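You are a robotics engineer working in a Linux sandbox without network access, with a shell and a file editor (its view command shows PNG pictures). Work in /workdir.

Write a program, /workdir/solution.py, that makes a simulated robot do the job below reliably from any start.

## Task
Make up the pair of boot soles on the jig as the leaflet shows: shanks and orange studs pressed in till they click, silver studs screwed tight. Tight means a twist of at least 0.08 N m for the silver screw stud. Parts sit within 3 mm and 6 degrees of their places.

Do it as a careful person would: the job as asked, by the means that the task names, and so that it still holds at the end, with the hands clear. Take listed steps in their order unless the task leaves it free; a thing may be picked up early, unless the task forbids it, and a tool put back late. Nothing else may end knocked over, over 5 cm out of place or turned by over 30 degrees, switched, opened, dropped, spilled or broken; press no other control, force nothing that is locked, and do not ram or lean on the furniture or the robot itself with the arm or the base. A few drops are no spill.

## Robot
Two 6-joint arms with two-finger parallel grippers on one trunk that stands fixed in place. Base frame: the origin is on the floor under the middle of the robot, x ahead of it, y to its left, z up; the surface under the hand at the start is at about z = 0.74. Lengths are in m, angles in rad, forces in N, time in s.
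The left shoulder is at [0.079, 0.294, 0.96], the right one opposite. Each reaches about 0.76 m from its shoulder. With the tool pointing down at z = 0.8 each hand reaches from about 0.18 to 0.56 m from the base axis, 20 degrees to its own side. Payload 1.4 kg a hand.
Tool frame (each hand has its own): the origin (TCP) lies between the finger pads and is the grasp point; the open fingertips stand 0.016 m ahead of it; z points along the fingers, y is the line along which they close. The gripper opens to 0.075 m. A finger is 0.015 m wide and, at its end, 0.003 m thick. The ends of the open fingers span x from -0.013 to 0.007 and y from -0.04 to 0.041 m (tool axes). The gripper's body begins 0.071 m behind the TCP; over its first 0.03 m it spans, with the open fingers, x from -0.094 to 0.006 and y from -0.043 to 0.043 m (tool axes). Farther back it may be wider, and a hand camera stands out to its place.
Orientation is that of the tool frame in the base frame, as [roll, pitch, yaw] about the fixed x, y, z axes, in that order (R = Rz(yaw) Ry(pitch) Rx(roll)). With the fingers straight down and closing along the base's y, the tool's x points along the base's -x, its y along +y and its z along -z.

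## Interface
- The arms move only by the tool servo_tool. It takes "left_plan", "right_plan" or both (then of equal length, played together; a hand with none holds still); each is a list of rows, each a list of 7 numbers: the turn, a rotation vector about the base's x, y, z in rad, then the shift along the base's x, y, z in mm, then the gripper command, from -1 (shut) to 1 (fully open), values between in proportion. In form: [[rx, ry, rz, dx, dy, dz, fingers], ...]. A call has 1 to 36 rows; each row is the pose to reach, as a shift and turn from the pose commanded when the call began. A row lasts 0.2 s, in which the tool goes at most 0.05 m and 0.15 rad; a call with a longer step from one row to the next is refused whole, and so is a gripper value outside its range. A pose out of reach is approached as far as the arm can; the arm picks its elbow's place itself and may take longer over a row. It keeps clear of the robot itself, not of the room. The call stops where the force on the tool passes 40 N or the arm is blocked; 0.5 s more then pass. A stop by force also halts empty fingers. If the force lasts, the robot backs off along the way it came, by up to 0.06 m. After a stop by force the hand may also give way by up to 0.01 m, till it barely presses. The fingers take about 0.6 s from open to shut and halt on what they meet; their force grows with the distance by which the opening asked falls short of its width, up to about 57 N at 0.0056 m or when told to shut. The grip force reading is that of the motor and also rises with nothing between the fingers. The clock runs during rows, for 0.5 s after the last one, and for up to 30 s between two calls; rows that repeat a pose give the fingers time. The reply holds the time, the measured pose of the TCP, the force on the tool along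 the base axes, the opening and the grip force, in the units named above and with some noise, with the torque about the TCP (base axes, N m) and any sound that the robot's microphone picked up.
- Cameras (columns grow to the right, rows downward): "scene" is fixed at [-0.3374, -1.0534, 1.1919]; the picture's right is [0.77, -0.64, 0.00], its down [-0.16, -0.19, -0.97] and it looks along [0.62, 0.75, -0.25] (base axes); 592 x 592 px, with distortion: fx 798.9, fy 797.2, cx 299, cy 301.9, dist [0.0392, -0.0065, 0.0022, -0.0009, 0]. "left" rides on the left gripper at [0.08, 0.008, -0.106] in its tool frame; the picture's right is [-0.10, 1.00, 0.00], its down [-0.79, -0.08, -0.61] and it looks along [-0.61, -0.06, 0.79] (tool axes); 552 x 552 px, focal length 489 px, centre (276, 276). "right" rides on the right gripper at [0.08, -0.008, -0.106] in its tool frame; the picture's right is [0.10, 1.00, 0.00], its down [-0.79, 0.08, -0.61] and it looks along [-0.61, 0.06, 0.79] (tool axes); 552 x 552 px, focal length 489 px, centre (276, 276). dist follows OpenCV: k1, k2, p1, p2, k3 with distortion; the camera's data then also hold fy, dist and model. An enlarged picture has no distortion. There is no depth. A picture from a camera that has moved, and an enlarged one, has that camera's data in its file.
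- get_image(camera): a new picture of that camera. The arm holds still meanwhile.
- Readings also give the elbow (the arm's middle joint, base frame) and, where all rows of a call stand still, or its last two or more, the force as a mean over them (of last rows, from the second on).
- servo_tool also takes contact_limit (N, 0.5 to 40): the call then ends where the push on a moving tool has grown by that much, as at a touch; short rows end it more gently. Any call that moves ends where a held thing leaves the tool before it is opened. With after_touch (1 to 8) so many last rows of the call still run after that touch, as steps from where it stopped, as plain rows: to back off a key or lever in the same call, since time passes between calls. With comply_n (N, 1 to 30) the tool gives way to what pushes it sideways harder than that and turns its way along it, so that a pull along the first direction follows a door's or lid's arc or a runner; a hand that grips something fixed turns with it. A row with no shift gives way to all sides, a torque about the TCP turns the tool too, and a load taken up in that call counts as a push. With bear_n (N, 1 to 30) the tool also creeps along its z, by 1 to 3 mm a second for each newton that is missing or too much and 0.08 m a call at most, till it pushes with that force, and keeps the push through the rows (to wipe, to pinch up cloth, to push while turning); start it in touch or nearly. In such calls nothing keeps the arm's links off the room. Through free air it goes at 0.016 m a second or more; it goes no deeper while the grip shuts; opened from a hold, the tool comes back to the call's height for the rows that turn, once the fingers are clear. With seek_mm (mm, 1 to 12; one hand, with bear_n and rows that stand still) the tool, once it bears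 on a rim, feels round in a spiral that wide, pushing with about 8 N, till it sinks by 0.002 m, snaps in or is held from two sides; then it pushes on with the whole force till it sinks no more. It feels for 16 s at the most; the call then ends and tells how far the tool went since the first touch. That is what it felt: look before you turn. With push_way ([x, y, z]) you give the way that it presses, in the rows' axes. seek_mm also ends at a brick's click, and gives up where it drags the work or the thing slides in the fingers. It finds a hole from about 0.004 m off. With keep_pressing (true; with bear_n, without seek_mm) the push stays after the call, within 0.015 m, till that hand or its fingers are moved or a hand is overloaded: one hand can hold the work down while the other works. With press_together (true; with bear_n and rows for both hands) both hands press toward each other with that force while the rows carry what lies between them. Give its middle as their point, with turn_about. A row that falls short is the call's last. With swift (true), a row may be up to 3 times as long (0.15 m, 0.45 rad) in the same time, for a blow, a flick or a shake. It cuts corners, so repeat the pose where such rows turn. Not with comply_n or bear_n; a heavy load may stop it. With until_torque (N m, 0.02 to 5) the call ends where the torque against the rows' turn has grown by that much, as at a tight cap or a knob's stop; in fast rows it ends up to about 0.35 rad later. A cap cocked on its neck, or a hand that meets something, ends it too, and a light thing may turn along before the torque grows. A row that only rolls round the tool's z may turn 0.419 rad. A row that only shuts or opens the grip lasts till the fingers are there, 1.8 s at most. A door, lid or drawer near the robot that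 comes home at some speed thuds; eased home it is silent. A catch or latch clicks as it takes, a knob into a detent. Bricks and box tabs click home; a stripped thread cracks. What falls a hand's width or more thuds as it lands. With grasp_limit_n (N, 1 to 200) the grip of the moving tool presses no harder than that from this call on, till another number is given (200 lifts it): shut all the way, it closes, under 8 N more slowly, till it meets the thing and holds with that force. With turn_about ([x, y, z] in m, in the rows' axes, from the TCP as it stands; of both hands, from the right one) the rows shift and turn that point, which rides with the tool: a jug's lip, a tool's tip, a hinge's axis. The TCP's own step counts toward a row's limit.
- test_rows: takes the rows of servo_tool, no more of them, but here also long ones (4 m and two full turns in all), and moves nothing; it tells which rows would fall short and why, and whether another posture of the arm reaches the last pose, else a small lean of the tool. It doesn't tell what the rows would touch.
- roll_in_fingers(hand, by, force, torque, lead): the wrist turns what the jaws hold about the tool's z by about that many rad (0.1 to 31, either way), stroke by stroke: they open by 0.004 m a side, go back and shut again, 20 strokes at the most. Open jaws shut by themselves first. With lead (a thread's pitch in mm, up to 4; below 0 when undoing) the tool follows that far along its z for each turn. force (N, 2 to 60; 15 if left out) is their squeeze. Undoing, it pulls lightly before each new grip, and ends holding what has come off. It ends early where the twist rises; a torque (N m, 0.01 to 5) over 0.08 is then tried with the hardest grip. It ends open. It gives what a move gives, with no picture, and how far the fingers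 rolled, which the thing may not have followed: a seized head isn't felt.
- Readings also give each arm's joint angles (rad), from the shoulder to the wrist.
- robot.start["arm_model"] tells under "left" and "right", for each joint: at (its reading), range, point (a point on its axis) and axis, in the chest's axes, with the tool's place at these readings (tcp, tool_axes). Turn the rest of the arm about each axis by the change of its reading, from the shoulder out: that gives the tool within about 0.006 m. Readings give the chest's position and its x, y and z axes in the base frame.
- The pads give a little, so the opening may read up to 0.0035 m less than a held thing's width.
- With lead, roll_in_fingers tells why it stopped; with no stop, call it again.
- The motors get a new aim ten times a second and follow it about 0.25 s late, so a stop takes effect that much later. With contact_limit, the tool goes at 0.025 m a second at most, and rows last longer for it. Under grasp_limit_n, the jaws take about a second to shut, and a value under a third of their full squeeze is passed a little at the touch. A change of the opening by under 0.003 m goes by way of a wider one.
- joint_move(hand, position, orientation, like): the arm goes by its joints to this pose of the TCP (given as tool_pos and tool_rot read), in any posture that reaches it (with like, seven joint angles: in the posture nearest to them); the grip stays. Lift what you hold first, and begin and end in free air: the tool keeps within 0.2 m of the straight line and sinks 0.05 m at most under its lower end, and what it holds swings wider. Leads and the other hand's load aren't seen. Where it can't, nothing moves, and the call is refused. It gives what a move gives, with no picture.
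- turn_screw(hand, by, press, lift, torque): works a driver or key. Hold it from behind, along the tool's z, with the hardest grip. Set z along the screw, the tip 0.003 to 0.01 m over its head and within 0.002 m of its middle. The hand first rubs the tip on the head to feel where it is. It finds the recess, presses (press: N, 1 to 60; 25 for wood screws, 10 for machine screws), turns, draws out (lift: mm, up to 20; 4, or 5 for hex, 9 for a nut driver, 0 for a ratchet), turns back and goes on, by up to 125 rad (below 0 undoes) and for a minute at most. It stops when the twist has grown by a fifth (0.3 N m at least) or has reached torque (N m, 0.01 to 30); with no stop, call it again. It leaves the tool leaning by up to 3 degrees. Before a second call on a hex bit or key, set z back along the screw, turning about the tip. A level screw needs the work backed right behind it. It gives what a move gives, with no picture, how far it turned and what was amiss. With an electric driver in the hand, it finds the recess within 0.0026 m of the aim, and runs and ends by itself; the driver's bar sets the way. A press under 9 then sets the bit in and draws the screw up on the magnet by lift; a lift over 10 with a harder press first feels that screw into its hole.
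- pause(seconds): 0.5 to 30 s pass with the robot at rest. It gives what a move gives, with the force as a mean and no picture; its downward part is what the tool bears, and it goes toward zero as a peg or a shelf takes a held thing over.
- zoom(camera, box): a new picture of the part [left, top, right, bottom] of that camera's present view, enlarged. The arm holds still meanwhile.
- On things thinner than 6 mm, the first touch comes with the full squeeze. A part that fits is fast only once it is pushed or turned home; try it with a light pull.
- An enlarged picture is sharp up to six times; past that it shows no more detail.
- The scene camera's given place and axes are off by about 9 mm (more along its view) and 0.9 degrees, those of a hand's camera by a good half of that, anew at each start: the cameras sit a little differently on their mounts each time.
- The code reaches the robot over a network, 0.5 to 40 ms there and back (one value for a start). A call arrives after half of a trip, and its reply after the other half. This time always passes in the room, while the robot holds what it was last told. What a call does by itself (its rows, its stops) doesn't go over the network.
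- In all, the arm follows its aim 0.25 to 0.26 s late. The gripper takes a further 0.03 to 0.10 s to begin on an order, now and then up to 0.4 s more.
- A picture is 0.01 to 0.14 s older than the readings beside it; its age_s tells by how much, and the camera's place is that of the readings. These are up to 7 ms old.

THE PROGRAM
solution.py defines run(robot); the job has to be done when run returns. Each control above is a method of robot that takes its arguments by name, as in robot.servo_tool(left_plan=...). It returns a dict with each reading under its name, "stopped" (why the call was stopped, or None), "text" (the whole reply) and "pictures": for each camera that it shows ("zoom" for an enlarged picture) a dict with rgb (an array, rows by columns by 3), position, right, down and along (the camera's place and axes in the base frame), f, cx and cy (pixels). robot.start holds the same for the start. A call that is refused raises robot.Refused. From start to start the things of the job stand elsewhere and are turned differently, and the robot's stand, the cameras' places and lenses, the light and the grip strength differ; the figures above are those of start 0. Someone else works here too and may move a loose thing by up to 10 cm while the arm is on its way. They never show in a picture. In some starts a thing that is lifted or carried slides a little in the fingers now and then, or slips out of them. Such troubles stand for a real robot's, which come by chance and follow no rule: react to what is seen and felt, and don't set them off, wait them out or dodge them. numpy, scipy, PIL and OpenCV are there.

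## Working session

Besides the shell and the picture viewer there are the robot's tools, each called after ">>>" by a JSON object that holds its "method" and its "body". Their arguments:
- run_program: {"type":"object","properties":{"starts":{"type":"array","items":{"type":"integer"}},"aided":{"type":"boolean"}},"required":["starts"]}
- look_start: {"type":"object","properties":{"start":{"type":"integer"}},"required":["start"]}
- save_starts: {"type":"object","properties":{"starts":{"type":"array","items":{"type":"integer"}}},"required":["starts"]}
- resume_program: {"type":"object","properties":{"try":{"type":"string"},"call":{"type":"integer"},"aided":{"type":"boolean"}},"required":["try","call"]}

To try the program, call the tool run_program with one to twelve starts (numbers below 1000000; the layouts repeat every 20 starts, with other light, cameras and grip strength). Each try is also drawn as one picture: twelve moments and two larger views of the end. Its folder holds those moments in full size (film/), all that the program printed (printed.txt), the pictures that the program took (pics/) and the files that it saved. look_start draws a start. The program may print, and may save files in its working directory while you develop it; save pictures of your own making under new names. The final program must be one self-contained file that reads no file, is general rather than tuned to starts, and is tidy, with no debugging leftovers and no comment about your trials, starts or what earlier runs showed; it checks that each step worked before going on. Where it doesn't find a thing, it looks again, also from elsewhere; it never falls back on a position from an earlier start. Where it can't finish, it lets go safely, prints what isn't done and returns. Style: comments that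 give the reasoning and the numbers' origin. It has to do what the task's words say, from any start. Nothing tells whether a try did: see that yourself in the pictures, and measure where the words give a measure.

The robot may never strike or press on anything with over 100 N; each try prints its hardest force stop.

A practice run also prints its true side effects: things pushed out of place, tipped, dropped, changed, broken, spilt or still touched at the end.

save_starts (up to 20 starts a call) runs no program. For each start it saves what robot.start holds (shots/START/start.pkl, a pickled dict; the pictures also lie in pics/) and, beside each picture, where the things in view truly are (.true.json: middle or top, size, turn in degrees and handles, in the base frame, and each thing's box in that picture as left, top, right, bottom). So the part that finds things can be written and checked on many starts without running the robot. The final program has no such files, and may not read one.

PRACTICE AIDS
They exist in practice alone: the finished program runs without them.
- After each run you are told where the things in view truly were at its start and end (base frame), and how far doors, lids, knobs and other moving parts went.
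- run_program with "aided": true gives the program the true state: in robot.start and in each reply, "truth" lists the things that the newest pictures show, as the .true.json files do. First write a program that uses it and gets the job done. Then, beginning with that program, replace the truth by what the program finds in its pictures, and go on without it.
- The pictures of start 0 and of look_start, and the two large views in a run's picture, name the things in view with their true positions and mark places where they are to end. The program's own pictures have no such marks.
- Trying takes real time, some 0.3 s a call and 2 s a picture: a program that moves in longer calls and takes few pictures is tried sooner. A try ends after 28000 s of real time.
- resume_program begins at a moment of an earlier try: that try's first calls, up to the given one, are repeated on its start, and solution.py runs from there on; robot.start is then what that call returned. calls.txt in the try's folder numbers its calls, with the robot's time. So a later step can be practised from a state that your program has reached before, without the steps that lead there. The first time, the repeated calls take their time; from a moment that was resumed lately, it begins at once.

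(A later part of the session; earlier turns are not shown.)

```bash
cd /workdir && cat src/d_joints.py src/e_arm.py
```

```text
# ---------------------------------------------------------------- the arms

class Joints:
    """One arm's kinematics, from the model that the robot gives."""

    USED = [0, 1, 3, 4, 5, 6]       # the third of the seven joints is a dummy
    # Straighter than this the elbow gains under 10 mm of reach, and the robot's own solver balks.
    STRAIGHTEST = 0.6

    def __init__(self, model, chest):
        self.home = np.array(model["at"])[self.USED]
        self.low, self.high = (np.array(model["range"])[self.USED] + [0.04, -0.04]).T
        self.low[2] = self.STRAIGHTEST
        self.points = at(chest, model["point"])[self.USED]
        axes = np.array(model["axis"])[self.USED] @ chest[:3, :3].T
        self.axes = axes / norm(axes, axis=1)[:, None]
        self.tool = chest @ pose(model["tcp"], squared(np.array(model["tool_axes"]).T))

    def forward(self, q):
        """The tool's pose, and how it shifts and turns with each joint."""
        T, axes, points = np.eye(4), [], []
        for axis, point, angle in zip(self.axes, self.points, q - self.home):
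            axes.append(T[:3, :3] @ axis)
            points.append(at(T, point))
            T = T @ about(point, axis * angle)
        T = T @ self.tool
        return T, np.vstack([np.cross(axes, T[:3, 3] - points).T, np.transpose(axes)])

    def place(self, q):
        return self.forward(q)[0]

    def solve(self, T, q, limits=True):
        """Joint angles for a pose, starting from q. Out of reach, the lean gives way before the place."""
        weight = np.array([1, 1, 1, 0.1, 0.1, 0.1])
        low, high = (self.low, self.high) if limits else (-np.inf, np.inf)
        for _ in range(40):
            now, J = self.forward(q)
            e, J = weight * gap(now, T), weight[:, None] * J
            step = np.linalg.solve(J.T @ J + 1e-6 * np.eye(6), J.T @ e)
            free = ~((q <= low) & (step < 0) | (q >= high) & (step > 0))
            step = np.linalg.solve((J * free).T @ (J * free) + 1e-6 * np.eye(6), (J * free).T @ e)
            q = np.clip(q + step * min(1, 0.3 / max(abs(step).max(), 1e-9)), low, high)
            if abs(step).max() < 1e-4:
                break
        return q


def camera_pose(picture):
    return pose(picture["position"], squared(np.array([picture[k] for k in ("right", "down", "along")]).T))


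class Arm:
    """One arm with its camera. `read` is the tool's pose as the motors tell it, T as it truly is."""

    # What the readings do not show, and how large it may be: an offset in each joint, the droop
    # of the three pitch joints at full reach, and a lean of the whole arm.
    ERROR_SPREAD = np.array([1.5, 1.5, 1.5, 2, 2.5, 2.5, 1, 1, 1, 1, 1.5]) * DEG
    # The first joint has some 3 mm of play and the others stick. Coming down at this slant, always
    # outward and round the same way, leaves every joint in the same state at each arrival.
    SLANT = 0.3
    STIFFNESS = np.array([80, 80, 80, 13, 11, 11])      # N m per rad: torque readings over the joints' lag
    TRAVEL_Z = TABLE_Z + 0.085      # of the TCP: fingers and load clear the pins by 25 mm or more

    def __init__(self, robot, side):
        start = robot.start
        self.robot, self.side, self.sign = robot, side, SIDES[side]
        chest = pose(start["chest position"], squared(np.transpose(start["chest axes"])))
        self.joints = Joints(start["arm_model"][side], chest)
        self.errors = np.zeros(len(self.ERROR_SPREAD))
        self.note(start)
        self.sent = self.rest = self.read
        self.grip, self.clicked = 1.0, False
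        self.lead = np.zeros(6)     # by how much a command must lead the tool at the foot of the slant
        self.mount = inv(self.read) @ camera_pose(start["pictures"][side])

    def note(self, reply):
        self.reply = reply
        self.opening = reply[self.side + "_grip_width"]
        self.read = pose(reply[self.side + "_tool_pos"],
                         Rotation.from_euler("xyz", reply[self.side + "_tool_rot"]).as_matrix())
        self.q = self.joints.solve(self.read, np.array(reply[self.side + "_joint angles"])[Joints.USED], False)

    @property
    def T(self):
        return self.truly(self.q, self.errors)

    def truly(self, q, errors):
        lever = -self.joints.forward(q)[1][2, 1:4] / 0.4
        T = self.joints.place(q + errors[:6] + np.r_[0, errors[6:9] * lever, 0, 0])
        return about(self.joints.points[0], [*errors[9:], 0]) @ T

    def angles(self, T):
        """The joint readings at which the tool truly has this pose, or comes nearest to it."""
        q = self.joints.solve(T, self.joints.home)
        for _ in range(2):
            q = self.joints.solve(nudged(T, gap(self.truly(q, self.errors), self.joints.place(q))), q)
        return q

    def aim(self, T):
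        return self.joints.place(self.angles(T))

    def reaches(self, T):
        """With 6 mm to spare, for what the next picture may add."""
        T = pose(self.outward(T) * 6 * MM) @ T
        miss = gap(self.truly(self.angles(T), self.errors), T)
        return norm(miss[:3]) < 0.5 * MM and norm(miss[3:]) < 0.4 * DEG

    def bearing(self, T):
        """The heading from the shoulder to a pose."""
        x, y, _ = T[:3, 3] - self.joints.points[0]
        return np.arctan2(y, x)

    def outward(self, T):
        return rot(UP * self.bearing(T))[:, 0]

    def over(self, T, height):
        """The pose on the slanted way down to T."""
        return pose(rot(UP * self.bearing(T)) @ [-self.SLANT, self.sign * self.SLANT, 1] * height) @ T

    def send(self, poses, **options):
        """Plays commanded poses, one a row, and returns why the call stopped early, if it did."""
        for first in range(0, len(poses), 36):
            part = poses[first:first + 36]
            steps = [gap(self.sent, T) for T in part]
            rows = [[float(x) for x in (*s[3:], *s[:3] / MM, self.grip)] for s in steps]
            try:
                self.note(self.robot.servo_tool(**{self.side + "_plan": rows}, **options))
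            except self.robot.Refused as refusal:
                raise Trouble(f"the {self.side} arm refused a move: {refusal}")
            heard = str(self.reply.get("heard"))        # a part snaps in, and pops when it is pulled out again
            if "snap" in heard or "pop" in heard:
                self.clicked = heard.rfind("snap") > heard.rfind("pop")
            self.sent = part[-1]
            if self.reply["stopped"]:
                self.sent = self.read
                return self.reply["stopped"]

    def play(self, poses):
        """Ends with two rows at rest, so that the readings hold for the next picture."""
        stopped = self.send(poses + poses[-1:] * 2)
        if stopped:
            raise Trouble(f"the {self.side} arm was stopped: {stopped}")

    @staticmethod
    def rows_for(start, end, pace):
        way = gap(start, end)
        return int(max(norm(way[:3]) / pace, norm(way[3:]) / 0.125)) + 1

    def line(self, start, end, pace):
        """Commanded poses along a straight line, all within reach."""
        n, poses, q = self.rows_for(start, end, pace), [], self.joints.home
        for t in np.arange(1, n) / n:
            q = self.joints.solve(nudged(start, gap(start, end) * t), q)
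            poses.append(self.joints.place(q))
        return poses + [end]

    def swing(self, start, end):
        """Commanded poses on the joints' own way, which never winds the wrist past its stops; kept from sagging."""
        a, b = (self.joints.solve(T, self.joints.home) for T in (start, end))
        floor, fine = min(start[2, 3], end[2, 3]), []
        for q in np.linspace(a, b, 100):
            T = self.joints.place(q)
            fine.append(self.joints.place(self.joints.solve(raised(T, max(0, floor - T[2, 3])), q)))
        poses = [start]
        for T, following in zip(fine, fine[1:] + [end]):
            if self.rows_for(poses[-1], following, 45 * MM) > 1:
                poses += self.line(poses[-1], T, 45 * MM)
        return poses[1:] + self.line(poses[-1], end, 45 * MM)

    def go(self, T, opening=None):
        """Up, across and down the slant to T, to within the few millimetres that the arm trails."""
        def high(T):
            return self.aim(raised(T, max(0, self.TRAVEL_Z - T[2, 3])))
        lead, top, poses = self.over(T, 25 * MM), self.T, [self.sent]
        if top[2, 3] < self.TRAVEL_Z:       # slowly at first, while pegs or pins may still be in their holes
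            top = raised(top, 22 * MM)
            poses += self.line(poses[-1], self.aim(top), 7 * MM)
        if opening is not None:             # only now, with the fingers clear of what they have let go
            self.send(poses[1:])
            self.set_jaws(opening)
            poses = [self.sent]
        way = gap(top, lead)
        if norm(way[:2]) > 25 * MM or norm(way[3:]) > 15 * DEG:
            poses += self.line(poses[-1], high(top), 25 * MM)
            poses += self.swing(poses[-1], high(lead))
        poses += self.line(poses[-1], self.aim(lead), 25 * MM)
        self.play(poses[1:] + self.line(poses[-1], self.aim(T), 7 * MM))
        self.lead = gap(self.T, T)

    def land(self, T):
        """Backs off up the slant and comes down it anew, to rest at T, in the air. Returns the miss.

        Small corrections would be lost in the joints' friction or overshoot. A fresh approach with
        a corrected lead comes to rest within about 0.5 mm, and 1 mm in height."""
        poses = [self.sent]
        back = self.over(self.T, max(0, T[2, 3] + 12 * MM - self.T[2, 3]))
        for stop, pace in ((back, 12), (self.over(T, 17 * MM), 12), (self.over(T, 6 * MM), 7), (T, 3)):
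            poses += self.line(poses[-1], self.reachable(nudged(self.aim(stop), self.lead)), pace * MM)
        self.rest = poses[-1]
        self.play(poses[1:])
        miss = gap(self.T, T)
        self.lead = self.lead + 0.6 * miss
        return miss[:3]

    def settle(self, T):
        """Lands again and again, until the miss is small."""
        for _ in range(4):
            x, y, z = self.land(T)
            if np.hypot(x, y) < 1.3 * MM and abs(z) < 1 * MM:
                return

    def reachable(self, command):
        return self.joints.place(self.joints.solve(command, self.q))

    def creep(self, T):
        """Straight to a pose close by. The command keeps the lead that it has over the tool."""
        self.rest = self.reachable(nudged(self.sent, gap(self.T, T)))
        self.play(self.line(self.sent, self.rest, 3 * MM))

    def loaded(self, point, force):
        """The command that puts this force on a point, beyond what the command `rest` does.

        A command that simply lies lower would send so soft an arm skating outward. Instead each
        joint's command leads by just the torque that the force needs, over its stiffness."""
        torques = self.joints.forward(self.q)[1].T @ np.r_[force, np.cross(point - self.T[:3, 3], force)]
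        return self.joints.place(self.joints.solve(self.rest, self.q, False) + torques / self.STIFFNESS)

    def press(self, point, force, stir=0.0):
        """Pushes down at a point. Friction alone can hold a part on a chamfer; a sideways force
        `stir` that goes once round lets it slip in."""
        down, poses = -UP * force, [self.sent]
        ring = list(circle(stir, n=6) @ rot(UP * self.bearing(self.T)).T + down) if stir else []
        for load in [down] + ring + ring[:1] + [down] * bool(stir):
            poses += self.line(poses[-1], self.loaded(point, load), 15 * MM)
        return self.send(poses[1:] + poses[-1:] * 2)

    def fingertips(self):
        """Their lowest point."""
        tips = at(self.T, [CORNER * [a, 1, 1] + [0, b * self.opening / 2, 0] for a in (1, -1) for b in (1, -1)])
        return tips[np.argmin(tips[:, 2])]

    def twist(self):
        """The torque against a clockwise turn, seen from above."""
        return self.reply[self.side + "_ft_torque"][2]

    def set_jaws(self, width):
        """Takes effect with the next rows."""
        self.grip = float(np.clip(2 * width / FULL_OPENING - 1, -1, 1))

    def jaws(self, width):
        self.set_jaws(width)
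        self.send([self.sent] * 3)

    def look(self):
        picture = self.robot.get_image(camera=self.side)["pictures"][self.side]
        view = View(picture, self.T @ self.mount)
        hide_gripper(view, self.T, self.opening)
        return view

    def find_mount(self, view):
        """The camera's pose on the gripper, from the outline of the fingers in its picture."""
        bare, marks = View(view.picture, self.mount), finger_marks(self.opening)
        # The camera may sit 12 mm aside, twice that along its view, and a degree off its drawn place.
        # From a guess over 15 mm too near or too far, the outline would meet only one finger.
        fits = (Fit(bare, lambda *_: [marks], pose(self.mount[:3, 2] * depth * MM), slack(6, 8, 0.35, 0.35),
                    self.mount[:3, 3], search=48) for depth in (0, -12, 12, -24, 24))
        return next((inv(fit.T) @ self.mount for fit in fits if fit.share > 0.7), None)

    def calibrate(self, sightings):
        """Finds the arm's errors from sightings (thing, its z, joint readings, its pose in the camera's
        frame): a thing lies level, and in one place from wherever it is seen."""
        n, things = len(self.errors), sorted({s[0] for s in sightings})
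        spread = np.array([0.8 * MM, 0.8 * MM, 0.4 * MM, 0.2 * DEG, 0.2 * DEG, 0.2 * DEG])
        first = {k: self.truly(q, self.errors) @ self.mount @ seen for k, _, q, seen in sightings}

        def misses(x):
            places = dict(zip(things, x[n:].reshape(-1, 3)))
            return np.concatenate([x[:n] / self.ERROR_SPREAD] + [
                gap(flat(*places[k][:2], z, places[k][2]), self.truly(q, x[:n]) @ self.mount @ seen) / spread
                for k, z, q, seen in sightings])
        x = np.concatenate([self.errors] + [[*first[k][:2, 3], yaw_of(first[k])] for k in things])
        x = least_squares(misses, x, loss="soft_l1", f_scale=3, xtol=1e-4, ftol=1e-4).x
        self.errors = x[:n]
```

```bash
cd /workdir && sed -n 1,330p src/f_work.py
```

```text
# ---------------------------------------------------------------- the work

def persist(step, tries=8):
    """Repeats a step that runs into trouble; each try begins by looking again."""
    for left in reversed(range(tries)):
        try:
            return step()
        except Trouble as trouble:
            if not left:
                raise
            print(f"Trying again: {trouble}.")


class Worker:
    """One arm, which makes up the sole on its side, and what it has found out.

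    `fitted`, shared by both, lists what is on the jig as (part, seat in the jig's frame)."""

    # Where to aim at each try to get pegs into holes, in mm along and across the camera's line of
    # sight, which tells depth worst. The chamfers catch within 1.6 mm.
    AIMS = [(0, 0), (-1.6, 0), (1.6, 0), (-3.2, 0), (3.2, 0), (0, 1.3), (0, -1.3)]

    def __init__(self, robot, side, fitted):
        self.arm, self.side, self.sign, self.fitted = Arm(robot, side), side, SIDES[side], fitted
        self.sole = SOLES[side]
        self.jig = self.tray = None
        self.loose = []                     # (part, pose) of what was last seen lying about
        self.mistakes = 0                   # how often the part now wanted was not where it seemed
        self.part = self.held = None        # what is in the hand, and its pose in the tool's frame
        self.taken = None                   # that pose as it was when the fingers closed
        self.felt = False                   # whether its distance from the camera is known by touch
        self.fast = False                   # whether it has been put in, so that it must not be lifted
        self.parked = False

    def park(self):
        if not self.parked:
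            self.arm.go(hand_pose(np.array([0.3, self.sign * 0.36, TABLE_Z + 0.2]), 0, 0))
        self.parked = True

    # ---- finding things

    def search(self, what, spot, first):
        """Looks down at the bench from one place after another, until spot(view) finds the thing."""
        places = [(x, self.sign * y) for x in (0.43, 0.33, 0.53) for y in (0.3, 0.4, 0.18, 0.06, -0.04)]
        for x, y in [first] + sorted(places, key=lambda p: norm(np.subtract(p, first))):
            self.arm.go(hand_pose(np.array([x, y, TABLE_Z + 0.16]), 0, 15 * DEG * (x > 0.5)), FULL_OPENING)
            found = spot(self.arm.look())
            if found is not None:
                return found
        raise Trouble(f"the {self.side} hand did not find the {what}")

    def jig_marks(self, sides):
        """What shows of the jig on these sides: the printed outline, or the sole that covers it.
        Until both soles are on, the plate's edges count as well."""
        seated = [side for side in sides if any(part is SOLES[side] for part, _ in self.fitted)]
        bare = [print_marks(side) for side in sides if side not in seated]
        bare += [plate_sides()] if bare else []
        return lambda view, T: bare + [m.placed(sole_seat(side)) for side in seated
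                                       for m in SOLES[side].marks(view, T @ sole_seat(side))]

    def survey(self):
        """Finds the sole and the jig, and from several views of them the errors of camera and arm."""
        arm, s, sightings, mounts = self.arm, self.sign, [], []

        def keep(thing, z, fit):
            """Returns the thing's pose in the light of all sightings so far."""
            seen = inv(fit.view.camera) @ fit.T
            sightings.append((thing, z, arm.q, seen @ pose(MIDDLE)))
            mounts.extend(m for m in [arm.find_mount(fit.view)] if m is not None)
            if mounts:
                arm.mount = nudged(arm.mount, np.median([gap(arm.mount, m) for m in mounts], axis=0))
            arm.calibrate(sightings)
            return arm.T @ arm.mount @ seen

        def look_again(T, marks, point, heading, tilt):
            arm.go(hand_pose(at(T, np.array(point) * MM), yaw_of(T) + heading * DEG, tilt * DEG))
            view = arm.look()
            fits = (Fit(view, marks, T, slack(8, 8, 2, 2), MIDDLE, search) for search in (40, 80))
            return next((fit for fit in fits if good(fit, 100, 0.7)), None)

        # Someone may shift the sole between two looks, so each sighting of it stands alone.
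        top = BOARD_Z + SOLE_THICK
        self.tray = keep("sole", top, self.search(self.sole.name, self.sole.sight, (0.42, s * 0.4)))
        fit = look_again(self.tray, self.sole.marks, (40, 0, 50), 0, 42)
        self.loose = [(self.sole, keep("sole again", top, fit))] if fit else []
        self.jig = keep("jig", JIG_Z, self.search("jig", sight_jig, (0.41, s * 0.04)))
        for place in ((0, s * 50, 100), -s * 85, 15), ((100, s * 50, 75), -s * 25, 43):
            fit = look_again(self.jig, self.jig_marks(SIDES), *place)
            if fit is None:
                raise Trouble(f"the {self.side} hand lost sight of the jig")
            self.jig = keep("jig", JIG_Z, fit)
        if not mounts:
            raise Trouble(f"the {self.side} camera did not make out its fingers")

        # A held sole hides its pins and most of the print. So the jig is measured now, with the
        # empty hand, in the very posture in which the sole will be brought.
        seat = raised(self.jig @ sole_seat(self.side), HEEL_PIN)
        arm.go(arm.over(self.grip_at(seat @ self.sole.waist, self.tilt_for(self.sole, sole_seat(self.side))), 8 * MM))
        fit = Fit(arm.look(), self.jig_marks(SIDES), self.jig, slack(3, 2, 0.7, 1), MIDDLE, 20)
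        if not good(fit, 60, 0.7):
            raise Trouble(f"the {self.side} hand did not see the jig from close by")
        self.jig = fit.T

    def locate(self, part):
        """The nearest loose part of this kind; looks for it if none is known."""
        def known():
            return min((T for kind, T in self.loose if kind is part), key=lambda T: T[0, 3], default=None)

        def spot(view):
            kinds = [part] if part is self.sole else [BAR, SHANK, ORANGE, SILVER]
            self.loose = [(kind, T) for kind in kinds for T in kind.find(view)
                          if not (kind.pegged and self.on_jig(T))]
            return known()
        if known() is not None:
            return known()
        # The small parts stand in line some 130 mm inward of where the sole lay. After a mistake
        # the look comes from a little to the side, so that the fingers hide something else.
        first = at(self.tray, [-50 * MM, 0 if part is self.sole else -self.sign * 130 * MM, 0])[:2]
        aside = [(0, 0), (0.05, 0), (0, 0.05), (0, -0.05)][self.mistakes % 4]
        return self.search(part.name, spot, first + aside)

    def on_jig(self, T):
        x, y, _ = at(inv(self.jig), T[:3, 3]) - MIDDLE
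        return max(abs(x), abs(y)) < 0.14       # the plate, and 10 mm or more round it

    # ---- taking

    @staticmethod
    def grip_at(waist, tilt, skew=0.0, roll=0.0, opening=0.0):
        """The tool's pose with the lower fingertip 1.6 mm over a part's waist."""
        tilt = min(tilt + np.arcsin(waist[2, 0]), 48 * DEG)
        point = waist[:3, 3] + UP * (1.6 * MM + abs(np.sin(roll)) * opening / 2)
        corner = CORNER * [min(1, tilt / (45 * DEG)) ** 2, 1, 1]       # upright fingers take it in their middle
        return hand_pose(point + UP * (CORNER - corner)[0] * np.sin(tilt), yaw_of(waist) + skew, tilt, roll, corner)

    def tilt_for(self, part, seat):
        """The least lean of the fingers with which the arm reaches this seat. Beyond 47 degrees
        the camera would come down on the parts behind."""
        waist = raised(self.jig @ seat @ part.waist, part.pins[0][1])
        for tilt in np.arange(part.least_tilt, 48, 2) * DEG:
            if self.arm.reaches(self.grip_at(waist, tilt)):
                break
        return tilt

    @staticmethod
    def opening_for(part, skew, roll):
        """9 mm to spare on each side; less when the fingers lean sideways, as one then stands high."""
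        return min(FULL_OPENING, (part.width + 25 * MM * abs(np.sin(skew))) / np.cos(skew) + (12 if roll else 18) * MM
                   + FULL_OPENING * (part.width > 0.04))

    def crowding(self, part, T, shift, skew, others):
        """How many points of the others' outlines are met by the open fingers, or by the part as they turn it."""
        waist = T @ part.waist @ pose([-shift, 0, 0])
        met = np.zeros(len(others), bool)
        for turn in np.linspace(0, skew, 5)[1:]:
            x, y, _ = at(inv(waist @ pose(R=rot(UP * turn))), others).T
            met |= (abs(x - shift) < np.ptp(part.body[:, 0]) / 2 + 2 * MM) & (abs(y) < part.width / 2 + 2 * MM)
        # Up to a stud's height, a leaning finger is 40 mm long and 5 mm thick.
        met |= (abs(x + 8 * MM) < 20 * MM) & (abs(y) < self.opening_for(part, skew, 0) / 2 + 5 * MM)
        return met.sum()

    def plan_grip(self, part, T, tilt):
        """The turn by which to take a part, how far short of its waist, and the tilt, skew and roll of
        the fingers: within reach, near the tilt asked, and with the other parts out of the way."""
        arm, options = self.arm, []
        others = np.vstack([np.zeros((0, 3))] + [at(P, kind.footprint()) for kind, P in self.loose if P is not T])
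        places = np.array([P[:3, 3] - T[:3, 3] for _, P in self.loose if P is not T]).reshape(-1, 3)
        for turn in np.arange(0, 2 * np.pi - 1e-6, part.period):
            turned = T @ pose(R=rot(UP * turn))
            off = wrap(yaw_of(turned @ part.waist) - arm.bearing(turned @ part.waist))
            if abs(off) > 150 * DEG:
                continue
            way = -np.sign(off) * DEG
            in_line = np.clip(1 - abs(places @ turned[:3, 1]) / (16 * MM), 0, 1).sum()      # these spoil the view
            for shift, skew in product(part.shifts, part.skews):
                cost = (abs(off) / DEG / 10 + 5 * in_line + shift + skew
                        + 30 * self.crowding(part, turned, shift * MM, skew * way, others))
                options += [(cost + more + 3 * roll, turn, shift * MM, tilt + more * DEG, skew * way, roll * way)
                            for more, roll in product(range(0, max(1, 45 - int(tilt / DEG)), 2), part.rolls)]
        for _, turn, shift, *grip in sorted(options):
            if arm.reaches(self.grip_at(T @ pose(R=rot(UP * turn)) @ part.waist @ pose([-shift, 0, 0]), *grip)):
                return turn, shift, grip
        raise Trouble(f"the {part.name} lies out of the {self.side} hand's reach")

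    def see_loose(self, part, guess, room):
        view = self.arm.look()
        fit = Fit(view, part.marks, guess, room, part.middle, 30)
        # Glare can wipe out half of a long outline, but what is left is still plenty.
        if (good(fit, 30, 0.5) or good(fit, 45, 0.33)) and norm(gap(guess, fit.T)[:3]) < 15 * MM:
            return fit.T
        # The bar may only lie higher or lower than it seemed, which shows best from close by.
        near = [(BAR, T) for T in BAR.find(view)] if part is BAR else []
        self.loose, self.mistakes = self.loose + near if near else [], self.mistakes + 1
        raise Trouble(f"the {part.name} is no longer where it was seen")

    def take(self, part, tilt):
        arm = self.arm
        T = self.locate(part)
        turn, shift, grip = self.plan_grip(part, T, tilt)
        self.loose = [(kind, P) for kind, P in self.loose if P is not T]
        opening = self.opening_for(part, *grip[1:])
        T, waist = T @ pose(R=rot(UP * turn)), part.waist @ pose([-shift, 0, 0])

        def tool():
            return self.grip_at(T @ waist, *grip, opening)

        arm.go(arm.over(tool(), 22 * MM), opening)
        if part.settled(T) is T:        # it seems to be propped up on something; only a close look tells
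            T = self.see_loose(part, T, slack(4, 4, 3, 2))
        propped = part.settled(T) is T
        T = self.see_loose(part, part.settled(T), slack(2, 1.2, 0.3, 2))
        arm.land(raised(tool(), 1.5 * MM))
        T = self.see_loose(part, T, slack(2, 1, 0.3, 2))
        if part is not self.sole and not propped:
            # The camera sees a small part at a grazing angle, so its distance hangs on the height
            # of the ground. A light touch with the fingertips tells that height. The touch also
            # takes up play in the joints, so the place across the fingers is kept from before it.
            arm.press(arm.fingertips(), 2)
            touched = self.see_loose(part, raised(T, arm.fingertips()[2] - T[2, 3]), slack(3, 0.2, 0.3, 2))
            across = rot(UP * heading_of(arm.T))[:, 1]
            T = pose(across * (gap(touched, T)[:3] @ across)) @ touched
        arm.settle(tool())
        # Fingers that close askew ride up on a part, the more so away from its middle. Where that
        # would leave a poor grip they only turn it, for the next try.
        askew = abs(grip[1]) > (7 if shift else 31) * DEG
        arm.jaws(part.width + 8 * MM if askew else 0)
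        width, arm.clicked = arm.opening, False
        if askew or abs(width - part.width) > 4 * MM:
            arm.jaws(opening)
            self.loose = []
            raise Trouble(f"the {part.name} lay askew" if askew else
                          f"the fingers closed to {width / MM:.0f} mm on the {part.name}")
        # The closing fingers centre the part and square it up, but leave its pitch.
        T = T @ waist
        T = inv(arm.T) @ flat(*T[:3, 3], heading_of(arm.T)) @ pose(R=rot([0, -np.arcsin(T[2, 0]) * propped, 0]))
        T[1, 3] = 0
        self.part, self.mistakes = part, 0
        self.held = self.taken = T @ inv(waist)

    # ---- putting

    def carried(self):
        return self.arm.T @ self.held

    def sight(self):
        """The direction from the camera to the held part."""
        way = self.carried()[:3, 3] - (self.arm.T @ self.arm.mount)[:3, 3]
        return way / norm(way)

    def see_held(self, view, floor):
        """Measures how the part sits in the fingers; what is below `floor` is in a hole."""
        arm, part = self.arm, self.part

        def measure(T, shift, pitch, search):
            # Between the pads it can slide and pitch, but hardly anything else.
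            room = np.r_[np.array([1, 0.5, 1]) * shift * MM, np.array([1.2, 1, 1.2]) * pitch * DEG]
            return Fit(view, lambda *seen: part.marks(*seen, floor), T, room, part.waist[:3, 3], search)
        fit = measure(self.carried(), 1.2, part.pitch, 4)
        if norm(gap(self.held, self.taken)[:3]) > 5 * MM:       # an earlier picture or touch may have misled
            unmoved = measure(arm.T @ self.taken, 1.2, part.pitch, 4)
            if unmoved.count > fit.count:
                self.held, self.felt, fit = self.taken, False, unmoved
        # It may have slid, most likely lengthways. A new place must fit clearly better.
        guess, length = self.carried(), np.ptp(part.body[:, 0])
        for slide, pitch, search in [(0, part.pitch, 16), (0, 5, 32), (0, 5, 56)] + [
                (k * length / 16, 5, 32) for k in (1, -1, 2, -2)]:
            if not good(fit, 20, part.sure):
                moved = measure(measure(guess @ pose([slide, 0, 0]), 5, pitch, search).T, 3.5, pitch, 4)
                fit = moved if good(moved, 1.3 * fit.count, 0.9 * part.sure) else fit
        if not good(fit, 12, 0.35):
            raise Trouble(f"the {part.name} does not show in the fingers as it should")
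        # A small part's size tells its distance to some 3 mm only. Unless it has plainly slid,
        # the distance is kept from the grip, or as it was felt.
        shift, sight = fit.T[:3, 3] - guess[:3, 3], self.sight()
        slid = norm(np.cross(shift, sight)) > 1.5 * MM
        keep = (part.pegged or self.felt) and not (slid and abs(shift @ sight) > 4 * MM)
        self.held = inv(arm.T) @ pose(-sight * (shift @ sight) * keep) @ fit.T
        self.felt &= not slid

    def see_jig(self, view, jig, room):
        sides = [self.side] if self.part.pegged else SIDES
        for kind, seat in self.fitted:
            if kind not in [SOLES[side] for side in sides]:
                kind.hide(view, jig @ seat)
        fit = Fit(view, self.jig_marks(sides), jig, room, MIDDLE, 20 if room[0] > 1.5 * MM else 8)
        for search in (24, 56):         # play in the wrist can tip the whole view by some degrees
            if not good(fit, 25, 0.7):
                wide = Fit(view, self.jig_marks(sides), jig, slack(search / 6, search / 12, 1, 1), MIDDLE, search)
                fit = wide if good(wide, 1.3 * fit.count, 0.45) else fit
        if not good(fit, 25, 0.33):     # under the light, a sole's near edge is blue on the same blue
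            raise Trouble(f"the {self.side} hand does not see where the {self.part.name} goes")
        return fit.T

    def see_work(self, jig, near=True, sunk=False):
        """Measures the part in the hand and the jig in one picture; returns the jig. A small part
        that may have `sunk` in is not measured: the rings and studs behind it would spoil that."""
        view = self.arm.look()
        if self.arm.opening < self.part.width - 4 * MM:
            raise Trouble(f"the {self.part.name} slipped out of the fingers")
        if not (sunk and self.part.pegged):
            self.see_held(view, (jig @ sole_seat(self.side))[2, 3])
        self.part.hide(view, self.carried())
        if self.part is self.sole:      # too little shows to tell more than the play in the first joint
            return self.see_jig(view, self.jig, np.array([0.5 * MM, 1.5 * MM, 0.4 * MM, *[0.2 * DEG] * 3]))
        return self.see_jig(view, jig, slack(1.5, 0.3, 0.2, 0.5) if near else slack(3, 2, 1, 1))

    def misses(self, seat):
        """How far each of the held part's pegs or holes is from its place."""
        points = np.array([point for point, _ in self.part.pins])
        return at(self.carried(), points) - at(seat, points)

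    def hover(self, seat, aside):
        """The tool's pose with the held part 2 mm short of meeting its seat. The press that
        follows draws the hand inward by a third of that."""
        aside = aside + self.arm.outward(seat) * 0.7 * MM
        return pose(aside) @ raised(seat, self.part.pins[0][1] + 2 * MM) @ inv(self.held)

    def feel(self, jig, seat, beside):
        """Sets the held part down beside its place, where its height is known. Along the line of
        sight that gives its distance: to 0.25 mm in height, against 1.5 mm from the grip."""
        arm = self.arm
        for _ in range(4):
            arm.land(self.hover(jig @ seat, beside))
            arm.press(self.carried()[:3, 3], 2)
            jig = self.see_work(jig, near=False)
            misses, sight = self.misses(jig @ seat), self.sight()
            short = self.part.pins[0][1] - misses[:, 2].min()
            # Near the hole's axis, or standing too low, it may have slipped in.
            if norm(misses[:, :2], axis=1).min() > 2.8 * MM and short < 2.5 * MM:
                farther = short * sight[2] / (sight[2] ** 2 + (0.25 / 1.5) ** 2)
```

```bash
cd /workdir && sed -n 331,800p src/f_work.py; cat src/g_run.py
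```

```text
                self.held, self.felt = inv(arm.T) @ pose(sight * farther) @ self.carried(), True
                break
        return jig

    def enter(self, seat):
        """Brings the held part down until its pegs are in their holes, or its holes on their pins.
        Returns the jig as last seen.

        A peg that has missed sticks where it stands, so each new try begins with a lift."""
        arm, part, jig = self.arm, self.part, self.jig
        (lead, first), *rest = part.pins
        later = [(point, height) for point, height in rest if height < first]
        lead = lead if later else np.mean([point for point, _ in part.pins], 0)

        def is_in(mouth, jig):
            """At the hole and plainly below its mouth; or so near its axis that it could not rest on the rim."""
            misses = self.misses(jig @ seat) - UP * (mouth - part.entered)
            return (misses[:, 2].max() < 0 and norm(misses[:, :2], axis=1).min() < 4.5 * MM
                    or norm(misses + UP * part.entered, axis=1).max() < 1.6 * MM)

        beside = rot(UP * arm.bearing(jig @ seat)) @ [-1, self.sign, 0] * (3.8 if part.pegged else 5.3) * MM
        arm.go(arm.over(self.hover(jig @ seat, beside * (part is not self.sole)), 10 * MM))
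        jig, self.felt = self.see_work(jig, near=False), False
        for aim in self.AIMS:
            if not self.felt and part is not self.sole:
                jig = self.feel(jig, seat, beside)
            aside = rot(UP * heading_of(arm.T)) @ [*aim, 0] * MM * (0.35 if part is self.sole else 1)
            for _ in range(4):
                arm.land(self.hover(jig @ seat, aside))
                jig = self.see_work(jig)
                if norm(gap(arm.T, self.hover(jig @ seat, aside))[:2]) < 0.8 * MM:
                    break
            arm.press(at(self.carried(), lead), 2, stir=1.5)
            if not arm.clicked and not is_in(first, self.see_work(jig, sunk=True)):
                continue
            for point, mouth in later:      # gently: pushed so far from the grip, a sole pivots in the fingers
                arm.creep(raised(jig @ seat, mouth - 5 * MM) @ inv(self.held))
                arm.press(at(self.carried(), point), 0, stir=1)
            if all(is_in(mouth, self.see_work(jig)) for _, mouth in later):
                return jig
        raise Trouble(f"the {part.name} did not find its place")

    def proud(self, jig, seat, sunk=False):
        """How high the held part stands over its seat. Its pegs are in their holes, so it must
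        be where the line of sight passes over them."""
        miss, sight = self.misses(self.see_work(jig, False, sunk) @ seat).mean(0), self.sight()
        return miss[2] - sight[2] * (miss[:2] @ sight[:2]) / (sight[:2] @ sight[:2])

    def let_go(self):
        self.arm.jaws(self.part.width + 12 * MM)
        self.part, self.held, self.fast = None, None, False

    def bring(self, part, seat, start):
        """Takes a part, enters it and begins with start(jig), as often as need be. Returns the jig."""
        def once():
            if self.part and self.arm.opening < part.width - 4 * MM:
                self.part, self.loose = None, []
            if self.part is None:
                self.take(part, self.tilt_for(part, seat))
            jig = self.enter(seat)
            start(jig)
            self.fast = True
            return jig
        return persist(once)

    # ---- the leaflet's steps

    def lay(self, part, seat):
        """A sole or the bar: onto the pins, and down until it rests."""
        def lower(jig):
            for _ in range(3):
                self.arm.creep(raised(jig @ seat, -3 * MM) @ inv(self.held))
                jig = self.see_work(jig)
                if self.misses(jig @ seat)[:, 2].max() < 1.5 * MM:
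                    return
            raise Trouble(f"the {part.name} sticks on its pins")
        self.bring(part, seat, lower)
        self.let_go()

    def push(self, point):
        """Harder and harder until it clicks, which takes about 5 N. Returns whether it did.
        It eases off to 2 N only: below that the arm rises, and some 2 N pull a stud out again."""
        arm = self.arm
        for force in (5, 7.5, 10):
            if arm.clicked or arm.press(point, force):
                break
        arm.press(point, 2)
        return arm.clicked

    def press_in(self, part, seat):
        """A shank or an orange stud."""
        arm = self.arm

        def push_held(jig):
            if not self.push(self.carried()[:3, 3]) and self.proud(jig, seat, sunk=True) > 3 * MM:
                raise Trouble(f"the {part.name} did not go in")
        top = at(self.bring(part, seat, push_held) @ seat, UP * part.body[:, 2].max())
        self.let_go()

        def push_on_top():
            """Freed from the grip it stands straight in its holes, and the shut fingers press it home."""
            above = hand_pose(top + UP * 2 * MM, heading_of(arm.T), self.tilt_for(part, seat), held=CORNER)
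            arm.go(arm.over(above, 10 * MM), 0)
            arm.settle(above)
            if not self.push(top):
                raise Trouble(f"the {part.name} did not click")
        if not arm.clicked:
            persist(push_on_top, 3)

    def screw_in(self, part, seat):
        """A silver stud: half turns with a light grip, then a measured twist."""
        arm, strokes = self.arm, iter(range(1, 20))
        grip = lead = None

        def start_of(jig, stroke):
            return raised(jig @ seat, max(0, THREAD_LENGTH - stroke * THREAD_PITCH / 2)) @ inv(grip)

        def half_turn(jig, stroke):
            """Commanded poses, clockwise, 7.5 degrees apart."""
            return [pose(lead) @ arm.aim(about((jig @ seat)[:3, 3], -UP * a) @ start_of(jig, stroke))
                    for a in np.linspace(0, np.pi, 25)]

        def start_thread(jig):
            """With a third of the push that entered it. A light pull then tells whether it may be let go:
            in free air that lifts the hand by over 3 mm."""
            nonlocal grip, lead
            grip, lead = self.held, arm.lead[:3] + gap(arm.rest, arm.sent)[:3] / 3
            arm.send(half_turn(jig, 0)[1:], until_torque=0.15)
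            arm.rest, height = arm.sent, arm.T[2, 3]
            arm.press(self.carried()[:3, 3], -2)
            if arm.T[2, 3] > height + 2.5 * MM:
                raise Trouble(f"the thread of the {part.name} did not take")
            arm.press(self.carried()[:3, 3], 0)

        def turn_home():
            nonlocal lead
            for stroke in strokes:
                start, path = start_of(jig, stroke), half_turn(jig, stroke)
                turned = wrap(heading_of(start) - heading_of(arm.T) - np.pi / 2) + np.pi / 2
                arm.set_jaws(26 * MM)       # clear of the hexagon's corners
                arm.send([arm.sent] + path[int(np.clip(turned / np.pi * 24, 0, 24)):0:-3] + path[:1] * 2, swift=True)
                lead = np.clip(lead + 0.6 * gap(arm.T, start)[:3], -4 * MM, 4 * MM)
                arm.jaws(part.width - 3 * MM)
                if arm.opening < part.width - 2 * MM:
                    raise Trouble(f"the {part.name} is no longer between the fingers")
                # A swift stroke would overshoot the stop, so the one that may reach it is slow.
                path, swift = half_turn(jig, stroke), (stroke + 1) * THREAD_PITCH / 2 < THREAD_LENGTH
                stopped = arm.send(path[3::3] if swift else path[1:], until_torque=0.15, swift=swift)
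                # Tight too early, it may be jammed rather than home; then its height has to tell.
                if stopped and self.tighten((jig @ seat)[:3, 3]) and (not swift or self.proud(jig, seat) < 1.5 * MM):
                    return
            raise Trouble(f"the {part.name} did not get tight")
        jig = self.bring(part, seat, start_thread)
        persist(turn_home, 3)
        self.let_go()

    def tighten(self, axis):
        """Winds up the wrist by some 0.1 N m a step. As much again of the reading may be its own
        friction, so a reading of 0.25 leaves well over the 0.08 N m that is asked."""
        arm = self.arm
        for _ in range(10):
            arm.send([about(axis, -UP * 0.012) @ arm.sent] * 2)
            if arm.twist() > 0.25:
                arm.send([arm.read] * 2)
                return True
        return False

    def seat_on_sole(self, xy, yaw):
        """A seat in the jig's frame; yaw(bearing) gives the heading of the fingers there."""
        seat = sole_seat(self.side) @ pose(on_sole(self.side, xy))
        return seat @ pose(R=rot(UP * yaw(self.arm.bearing(self.jig @ seat) - yaw_of(self.jig))))

    def steps(self, kind):
        """For each part of this kind: how it is put in, the part, and its seat in the jig's frame."""
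        if kind == "sole":
            return [(self.lay, self.sole, sole_seat(self.side))]
        if kind == "clamp bar":
            return [(self.lay, BAR, flat(0, 0, SOLE_THICK, -self.sign * np.pi / 2))]
        if kind == "shank":
            return [(self.press_in, SHANK, self.seat_on_sole(np.mean(SHANK_HOLES, 0), lambda b: 0))]
        if kind == "orange studs":
            return [(self.press_in, ORANGE, self.seat_on_sole(xy, lambda b: b)) for xy in ORANGE_HOLES]
        return [(self.screw_in, SILVER, self.seat_on_sole(xy, lambda b: b + np.pi / 2)) for xy in SILVER_HOLES]

    def finds(self, part):
        try:
            return self.locate(part) is not None
        except Trouble:
            return False

    def withdraw(self):
        """Lays what is still in the hand on the board, where the sole lay, and stands aside."""
        if self.part and not self.fast:
            x, y, _ = at(self.tray, MIDDLE - self.part.middle)
            height = BOARD_Z + self.part.top + PEG_LENGTH * self.part.pegged
            self.arm.go(flat(x, y, height, yaw_of(self.tray)) @ inv(self.held))
        if self.part:
            self.let_go()
        self.park()


# The leaflet's order. No side is named for the clamp bar: it is laid by the arm that finds it.
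ORDER = [("sole", "right"), ("sole", "left"), ("clamp bar", None), ("shank", "right"), ("shank", "left"),
         ("orange studs", "left"), ("orange studs", "right"), ("silver studs", "right"), ("silver studs", "left")]


def run(robot):
    fitted, todo = [], list(ORDER)
    workers = {side: Worker(robot, side, fitted) for side in SIDES}

    def use(side):
        """The arms share the space over the jig, so the other one stands aside."""
        workers["left" if side == "right" else "right"].park()
        workers[side].parked = False
        return workers[side]

    try:
        for side in SIDES:
            persist(lambda: use(side).survey())
        while todo:
            kind, side = todo[0]
            worker = use(side or ("right" if use("right").finds(BAR) else "left"))
            for put, part, seat in worker.steps(kind):
                put(part, seat)
                fitted.append((part, seat))
            todo.pop(0)
        print("Both soles are made up.")
    except Trouble as trouble:
        print(f"Stopped, because {trouble}. Not done or not finished:",
              ", ".join(f"{side or 'the'} {kind}" for kind, side in todo))
    for worker in sorted(workers.values(), key=lambda w: w.parked):
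        try:
            persist(worker.withdraw, 2)
        except Trouble as trouble:
            print(f"The {worker.side} hand could not stand aside, because {trouble}.")
```

```bash
cd /workdir && ls dev runs | head -150; cat dev/harness.py dev/cfg.py dev/real.py dev/plan.py; cat dev/lib.py dev/ed.py dev/ck.py; cat sl.sh tw.sh
```

```text
dev:
base0.py
cfg.py
ck.py
drop.py
e1.py
e10.py
e11.py
e12.py
e13.py
e14.py
e2.py
e3.py
e4.py
e5.py
e6.py
e7.py
e8.py
e9.py
ed.py
ev.py
finger.pkl
finger2.pkl
fits.py
full.py
harness.py
jigset.py
jviews.pkl
kin.py
lib.py
outline.npy
plan.py
real.py
shift.py
sight.pkl
solepts.npy
stat.py
t1.py
t10.py
t11.py
t12.py
t13.py
t14.py
t15.py
t16.py
t17.py
t18.py
t19.py
t2.py
t20.py
t21.py
t22.py
t23.py
t24.py
t25.py
t26.py
t27.py
t28.py
t29.py
t3.py
t30.py
t31.py
t32.py
t33.py
t34.py
t4.py
t5.py
t6.py
t7.py
t8.py
t8b.py
t9.py
views.pkl
views2.pkl
vis0.py

runs:
002_start0
003_start8
005_start8
006_start8
007_start0
008_start0
009_start0
009_start3
010_start8
011_start0
012_start0
013_start0
014_start0
015_start0
016_start0
017_start0
018_start0
019_start0
019_start1
020_start0
020_start1
020_start2
020_start3
020_start4
020_start5
021_start4
022_start4
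023_start1
023_start2
024_start2
025_start1
025_start7
026_start1
026_start8
027_start8
028_start26
028_start29
028_start30
028_start31
028_start32
028_start33
029_start40
029_start41
029_start42
029_start43
029_start44
029_start45
029_start46
029_start47
029_start48
029_start54
030_start49
030_start50
030_start51
030_start52
030_start53
030_start55
030_start56
030_start57
030_start58
030_start59
030_start61
030_start68
031_start40
031_start41
031_start42
031_start43
031_start44
031_start45
031_start46
031_start47
031_start48
031_start49

# ======================= development harness =======================
import pickle as _pk, os as _os, time as _tm, sys as _sys, traceback as _tb
np.set_printoptions(precision=1,suppress=True,linewidth=220,formatter={'float':lambda x:'%.1f'%x})
_F=open('dev.txt','w',buffering=1)
def LOG(*a): print(*a,file=_F)
def mmdeg(g): return np.r_[g[:3]*1e3,g[3:6]/DEG,g[6:]]
class Rob:
    def __init__(s,r,n=0): s.r=r;s.n=n;s.pics=0;s.start=r.start;s.Refused=r.Refused;s.truth=r.start.get('truth')
    def __getattr__(s,k):
        f=getattr(s.r,k)
        def g(**kw):
            s.n+=1;t0=_tm.time();out=f(**kw)
            if 'truth' in out: s.truth=out['truth']
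            if 'pictures' in out and out['pictures']: s.pics+=1
            fr=_sys._getframe(1);st=[]
            while fr and len(st)<4:
                if fr.f_code.co_name[0] not in '_<' and fr.f_code.co_name not in('play','see'): st.append(fr.f_code.co_name)
                fr=fr.f_back
            h='left' if 'left_plan' in kw or kw.get('hand')=='left' or kw.get('camera')=='left' else 'right'
            opt={a:b for a,b in kw.items() if not a.endswith('_plan')}
            if k in('get_image','zoom'): LOG(f'#{s.n} pic {s.pics} {h}',st[1:3],'%.1fs'%(_tm.time()-t0));return out
            known=('mean force','stops so far','_tool_','_ft_','_grip','_joint a','_elbow','chest','truth','text','pictures','time_s','stopped','joints allow')
            extra={a:b for a,b in out.items() if not any(x in a for x in known)}
            rows=kw.get(h+'_plan')
            LOG(f'#{s.n} t={out.get("time_s")} {k if k!="servo_tool" else ""} {h}',"<".join(st[1:]),opt or '',(len(rows),np.array(rows[-1][3:6])) if rows else '','->',np.array(out[h+'_tool_pos'])*1e3,'F',out[h+'_ft_force'],'M',out[h+'_ft_torque'],'w',out[h+'_grip_width'],out[h+'_gripper_force'],out['stopped'] or '',extra or '','%.1fs'%(_tm.time()-t0))
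            odd=[l for l in out['text'].split('\n') if not any(l.startswith(p) for p in('left_','right_','time_s','chest','left joints','right joints','truth'))]
            if odd: LOG('   TEXT',odd)
            return out
        return g
ROB=None
_fit0=Fit.__init__;_ov={}
def _fit(self,view,marks,guess,*a,**k):
    _fit0(self,view,marks,guess,*a,**k)
    who=_sys._getframe(1).f_code.co_name
    if who=='find_mount': LOG('   mount',round(self.share,2),mmdeg(self.x));return
    LOG('   fit',who,'share %.2f n %d'%(self.share,self.count),'x',mmdeg(self.x),'doubt',mmdeg(self.doubt[:6]),'T',self.T[:3,3]*1e3,rotvec(self.T[:3,:3])/DEG)
    if _ov.get('n')!=ROB.pics: _ov.update(n=ROB.pics,A=cv2.resize(view.rgb,None,fx=2,fy=2,interpolation=cv2.INTER_CUBIC))
    A=_ov['A']
    for m,P,uv,n,_ in self.laid():
        off,ok=m.trace(view,uv,n,2)
        for u,o,kk in zip(uv,off,ok): cv2.circle(A,(int(u[0]*2),int(u[1]*2)),0,(0,255,0) if kk and abs(o)<1.2 else (255,0,255),2)
    cv2.imwrite('o%03d.jpg'%ROB.pics,A[...,::-1],[1,85])
Fit.__init__=_fit
_look0=Arm.look
def _look(self,*a,**k):
    v=_look0(self,*a,**k)
    _pk.dump(dict(pic=v.picture,camera=v.camera,T=self.T,q=self.q,opening=self.opening,side=self.side,truth=ROB.truth),open('v%03d.pkl'%ROB.pics,'wb'))
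    return v
Arm.look=_look
_PARTS={p.name:p for p in [BAR,SHANK,ORANGE,SILVER,*SOLES.values()]}
def checkpoint(name,W):
    class P(_pk.Pickler):
        def persistent_id(s,o): return 'rob' if o is ROB else o.name if isinstance(o,Part) else None
    st={k:({a:b for a,b in vars(w).items() if a not in('arm',)},{a:b for a,b in vars(w.arm).items() if a not in('joints','reply')},vars(w.arm.joints)) for k,w in W.items()}
    P(open(f'ck_{ROB.n}.pkl','wb')).dump(st);LOG('CHECKPOINT',name,ROB.n)
def restore(run,n):
    import glob
    class U(_pk.Unpickler):
        def persistent_load(s,i): return ROB if i=='rob' else _PARTS[i]
    out={}
    for k,(w,a,j) in U(open(glob.glob(f'/workdir/runs/{run}*/ck_{n}.pkl')[0],'rb')).load().items():
        W=Worker.__new__(Worker);W.__dict__.update(w)
        W.arm=Arm.__new__(Arm);W.arm.__dict__.update(a);W.arm.joints=Joints.__new__(Joints);W.arm.joints.__dict__.update(j);out[k]=W
    return out
_miss0=Worker.misses
def _miss(self,seat):
    m=_miss0(self,seat);R=rot(UP*self.arm.bearing(seat));LOG('   MISS',self.part.name,(m@R*1e3).round(1).tolist(),'lean',rotvec(self.carried()[:3,:3]@seat[:3,:3].T)/DEG,'held',self.held[:3,3]*1e3,'tilt %.1f'%(180-lean_of(self.arm.T)/DEG));return m
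Worker.misses=_miss
_creep0=Arm.creep
_land0=Arm.land
def _land(self,T):
    m=_land0(self,T);R=rot(UP*self.bearing(self.T));e=gap(T,self.T)
    LOG('   LAND lead',self.lead[:3]@R*1e3,self.lead[3:]/DEG,'off',e[:3]@R*1e3,e[3:]/DEG);return m
_press0=Arm.press
def _press(self,*a,**k):
    T=self.T;out=_press0(self,*a,**k);R=rot(UP*self.bearing(T));e=gap(T,self.T)
    LOG('   PRESS',a[1:],k,'moved',e[:3]@R*1e3,e[3:]/DEG);return out
Arm.press=_press
Arm.land=_land
def print(*a,_p=print,**k):
    _p(*a,**k)
    if not k: _p('PRINT',*a,file=_F)
def _creep(self,*stops,**k):
    w=gap(self.T,stops[-1]);R=rot(UP*self.bearing(self.T));_creep0(self,*stops,**k);e=gap(stops[-1],self.T)
    LOG('   CREEP',_sys._getframe(1).f_code.co_name,'way',w[:3]@R*1e3,w[3:]/DEG,'off',e[:3]@R*1e3,e[3:]/DEG)
Arm.creep=_creep
_send0=Arm.send;_MV=open('moves.pkl','wb')
def _send(self,poses,**k):
    q0=self.q;c0=self.joints.solve(self.sent,self.q,False)
    out=_send0(self,poses,**k)
    prev=[T for T in poses if not np.allclose(T,poses[-1])]
    c=self.joints.solve(self.sent,self.q,False)
    _pk.dump(dict(n=ROB.n,side=self.side,q0=q0,c0=c0,q=self.q,c=c,cprev=self.joints.solve(prev[-1],self.q,False) if prev else c0,who=[_sys._getframe(i).f_code.co_name for i in(1,2)],rows=len(poses),opening=self.opening,out=out),_MV);_MV.flush()
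    return out
Arm.send=_send
def zoomat(side,box): return ROB.zoom(camera=side,box=[int(b) for b in box])
RESUME=None;RLAST=17;LAST=17;SALT=0
_W={};_init0=Worker.__init__
def _init(self,robot,side,fitted): _init0(self,robot,side,fitted);_W[side]=self
Worker.__init__=_init
class _Stop(Exception): pass
def _wrap(name):
    f=getattr(Worker,name)
    def _g(self,part,seat):
        k=len(self.fitted)+1
        checkpoint('before %d'%k,_W)
        if k>LAST: raise _Stop
        LOG('=====',k,self.side,part.name,_tm.strftime('%H:%M:%S'));return f(self,part,seat)
    setattr(Worker,name,_g)
for _n in('lay','press_in','screw_in'): _wrap(_n)
_survey0=Worker.survey
def _survey(w):
    _survey0(w);LOG('errors',w.arm.errors/DEG,'mount',w.arm.mount[:3,3]*1e3,'jig',w.jig[:3,3]*1e3,rotvec(w.jig[:3,:3])/DEG)
Worker.survey=_survey
_run0=run
def run(robot):
    global ROB
    ROB=Rob(robot)
    try: _run0(ROB)
    except _Stop: pass

_plan0=Worker.plan_grip
def _plan(self,part,T,tilt):
    out=_plan0(self,part,T,tilt);LOG('   PLAN',part.name,'turn %.0f shift %.0f'%(out[0]/DEG,out[1]/MM),np.array(out[2])/DEG);return out
Worker.plan_grip=_plan
import glob,pickle,sys,json
sys.path.append('/workdir')
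for _f in sorted(glob.glob('/workdir/src/[a-y]_*.py')): exec(compile(open(_f).read(),_f,'exec'))
from show import show
np.set_printoptions(precision=3,suppress=True,linewidth=200)
def log(n): return pickle.load(open(glob.glob(f'/workdir/runs/{n}*/log.pkl')[0],'rb'))
def shot(s): return pickle.load(open(f'/workdir/shots/{s}/start.pkl','rb'))
def camT(p):
    u,_,vt=np.linalg.svd(np.array([p['right'],p['down'],p['along']]).T);return pose(p['position'],u@vt)
def rd(r,h): return pose(r[h+'_tool_pos'],Rotation.from_euler('xyz',r[h+'_tool_rot']).as_matrix())
def overlay(fit,A=None):
    v=fit.view
    if A is None: A=v.rgb.copy();A[v.hidden>0]=A[v.hidden>0]*0.7+np.array([0,40,0])
    for m,P,uv,n,_ in fit.laid():
        off,ok=m.trace(v,uv,n,2)
        for u,o,k in zip(uv,off,ok): cv2.circle(A,(int(u[0]),int(u[1])),0,(0,255,0) if k and abs(o)<1.2 else (255,0,255),2)
    return A
def lv(run,n):
    d=pickle.load(open(glob.glob(f'/workdir/runs/{run}*/v%03d.pkl'%n)[0],'rb'));v=View(d['pic'],d['camera']);hide_gripper(v,d['T'],d['opening']);v.d=d;return v
def mmdeg(g): return np.r_[g[:3]*1e3,g[3:6]/DEG,g[6:]]
def tile(ims,cols,W=None,out='/tmp/v.png'):
    ims=[cv2.resize(a,(W,W),interpolation=cv2.INTER_CUBIC) if W else a for a in ims];ims+=[ims[0]*0]*(-len(ims)%cols)
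    cv2.imwrite(out,np.vstack([np.hstack(ims[i:i+cols]) for i in range(0,len(ims),cols)])[...,::-1])
def closeup(fit,half=50,k=5,P=None):
    v=fit.view;c=v.project(fit.T,np.zeros((1,3)) if P is None else P)[0];x,y=int(c[0])-half,int(c[1])-half
    A=cv2.warpAffine(v.rgb,np.array([[k,0,-x*k+(k-1)/2],[0,k,-y*k+(k-1)/2]],float),(2*half*k,)*2,flags=cv2.INTER_CUBIC)
    for m,P,uv,n,_ in fit.laid():
        off,ok=m.trace(v,uv,n,2)
        for u,o,kk in zip(uv,off,ok): cv2.circle(A,(int((u[0]-x)*k),int((u[1]-y)*k)),1,(0,255,0) if kk and abs(o)<1.2 else (255,0,255),-1)
    return A
def sub(f,a,b):
    s=open(f).read(); assert s.count(a)==1,(f,a,s.count(a)); open(f,'w').write(s.replace(a,b))
def cut(f,a,b,new):
    s=open(f).read();i=s.index(a);j=s.index(b,i) if b else len(s);open(f,'w').write(s[:i]+new+s[j:])
A,B,C,D,E,F=['/workdir/src/'+n+'.py' for n in('a_geom','b_parts','c_vision','d_joints','e_arm','f_work')]
import pickle as _pk
_PARTS={p.name:p for p in [BAR,SHANK,ORANGE,SILVER,*SOLES.values()]}
def restore(run,n=None):
    class U(_pk.Unpickler):
        def persistent_load(s,i): return None if i=='rob' else _PARTS[i]
    out={};fs=sorted(glob.glob(f'/workdir/runs/{run}*/ck_{n or "*"}.pkl'),key=lambda f:int(f.split('ck_')[1][:-4]))
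    for k,(w,a,j) in U(open(fs[0],'rb')).load().items():
        W=Worker.__new__(Worker);W.__dict__.update(w)
        W.arm=Arm.__new__(Arm);W.arm.__dict__.update(a);W.arm.joints=Joints.__new__(Joints);W.arm.joints.__dict__.update(j);out[k]=W
    return out
#!/bin/bash
# show the dev log of the newest (or given) run
R=$(ls -d /workdir/runs/${1}* | tail -1); date; echo $R; sed "s/'\(left\|right\)_mean force': \[[^]]*\],\? \?//g; s/{}//; s/<<module>//; s/array//g" $R/dev.txt | cut -c1-${2:-260}
#!/bin/bash
for d in /workdir/runs/$1*; do echo -n "== ${d##*/}"; /workdir/sl.sh ${d##*/} 400 | awk '/^===== 1[4-7]/{printf "\n%s: ", $2} /tighten</{match($0,/M \[[^]]*\]/); split(substr($0,RSTART+3,RLENGTH-4),m,","); printf "%s", m[3]} /until_torque/{ if ($0 ~ /stopped/) {match($0,/M \[[^]]*\]/); split(substr($0,RSTART+3,RLENGTH-4),m,","); match($0,/stopped in row [0-9]+/); printf " [S r%s%s]", substr($0,RSTART+15,RLENGTH-15), m[3]} else printf "."}'; echo; done
```

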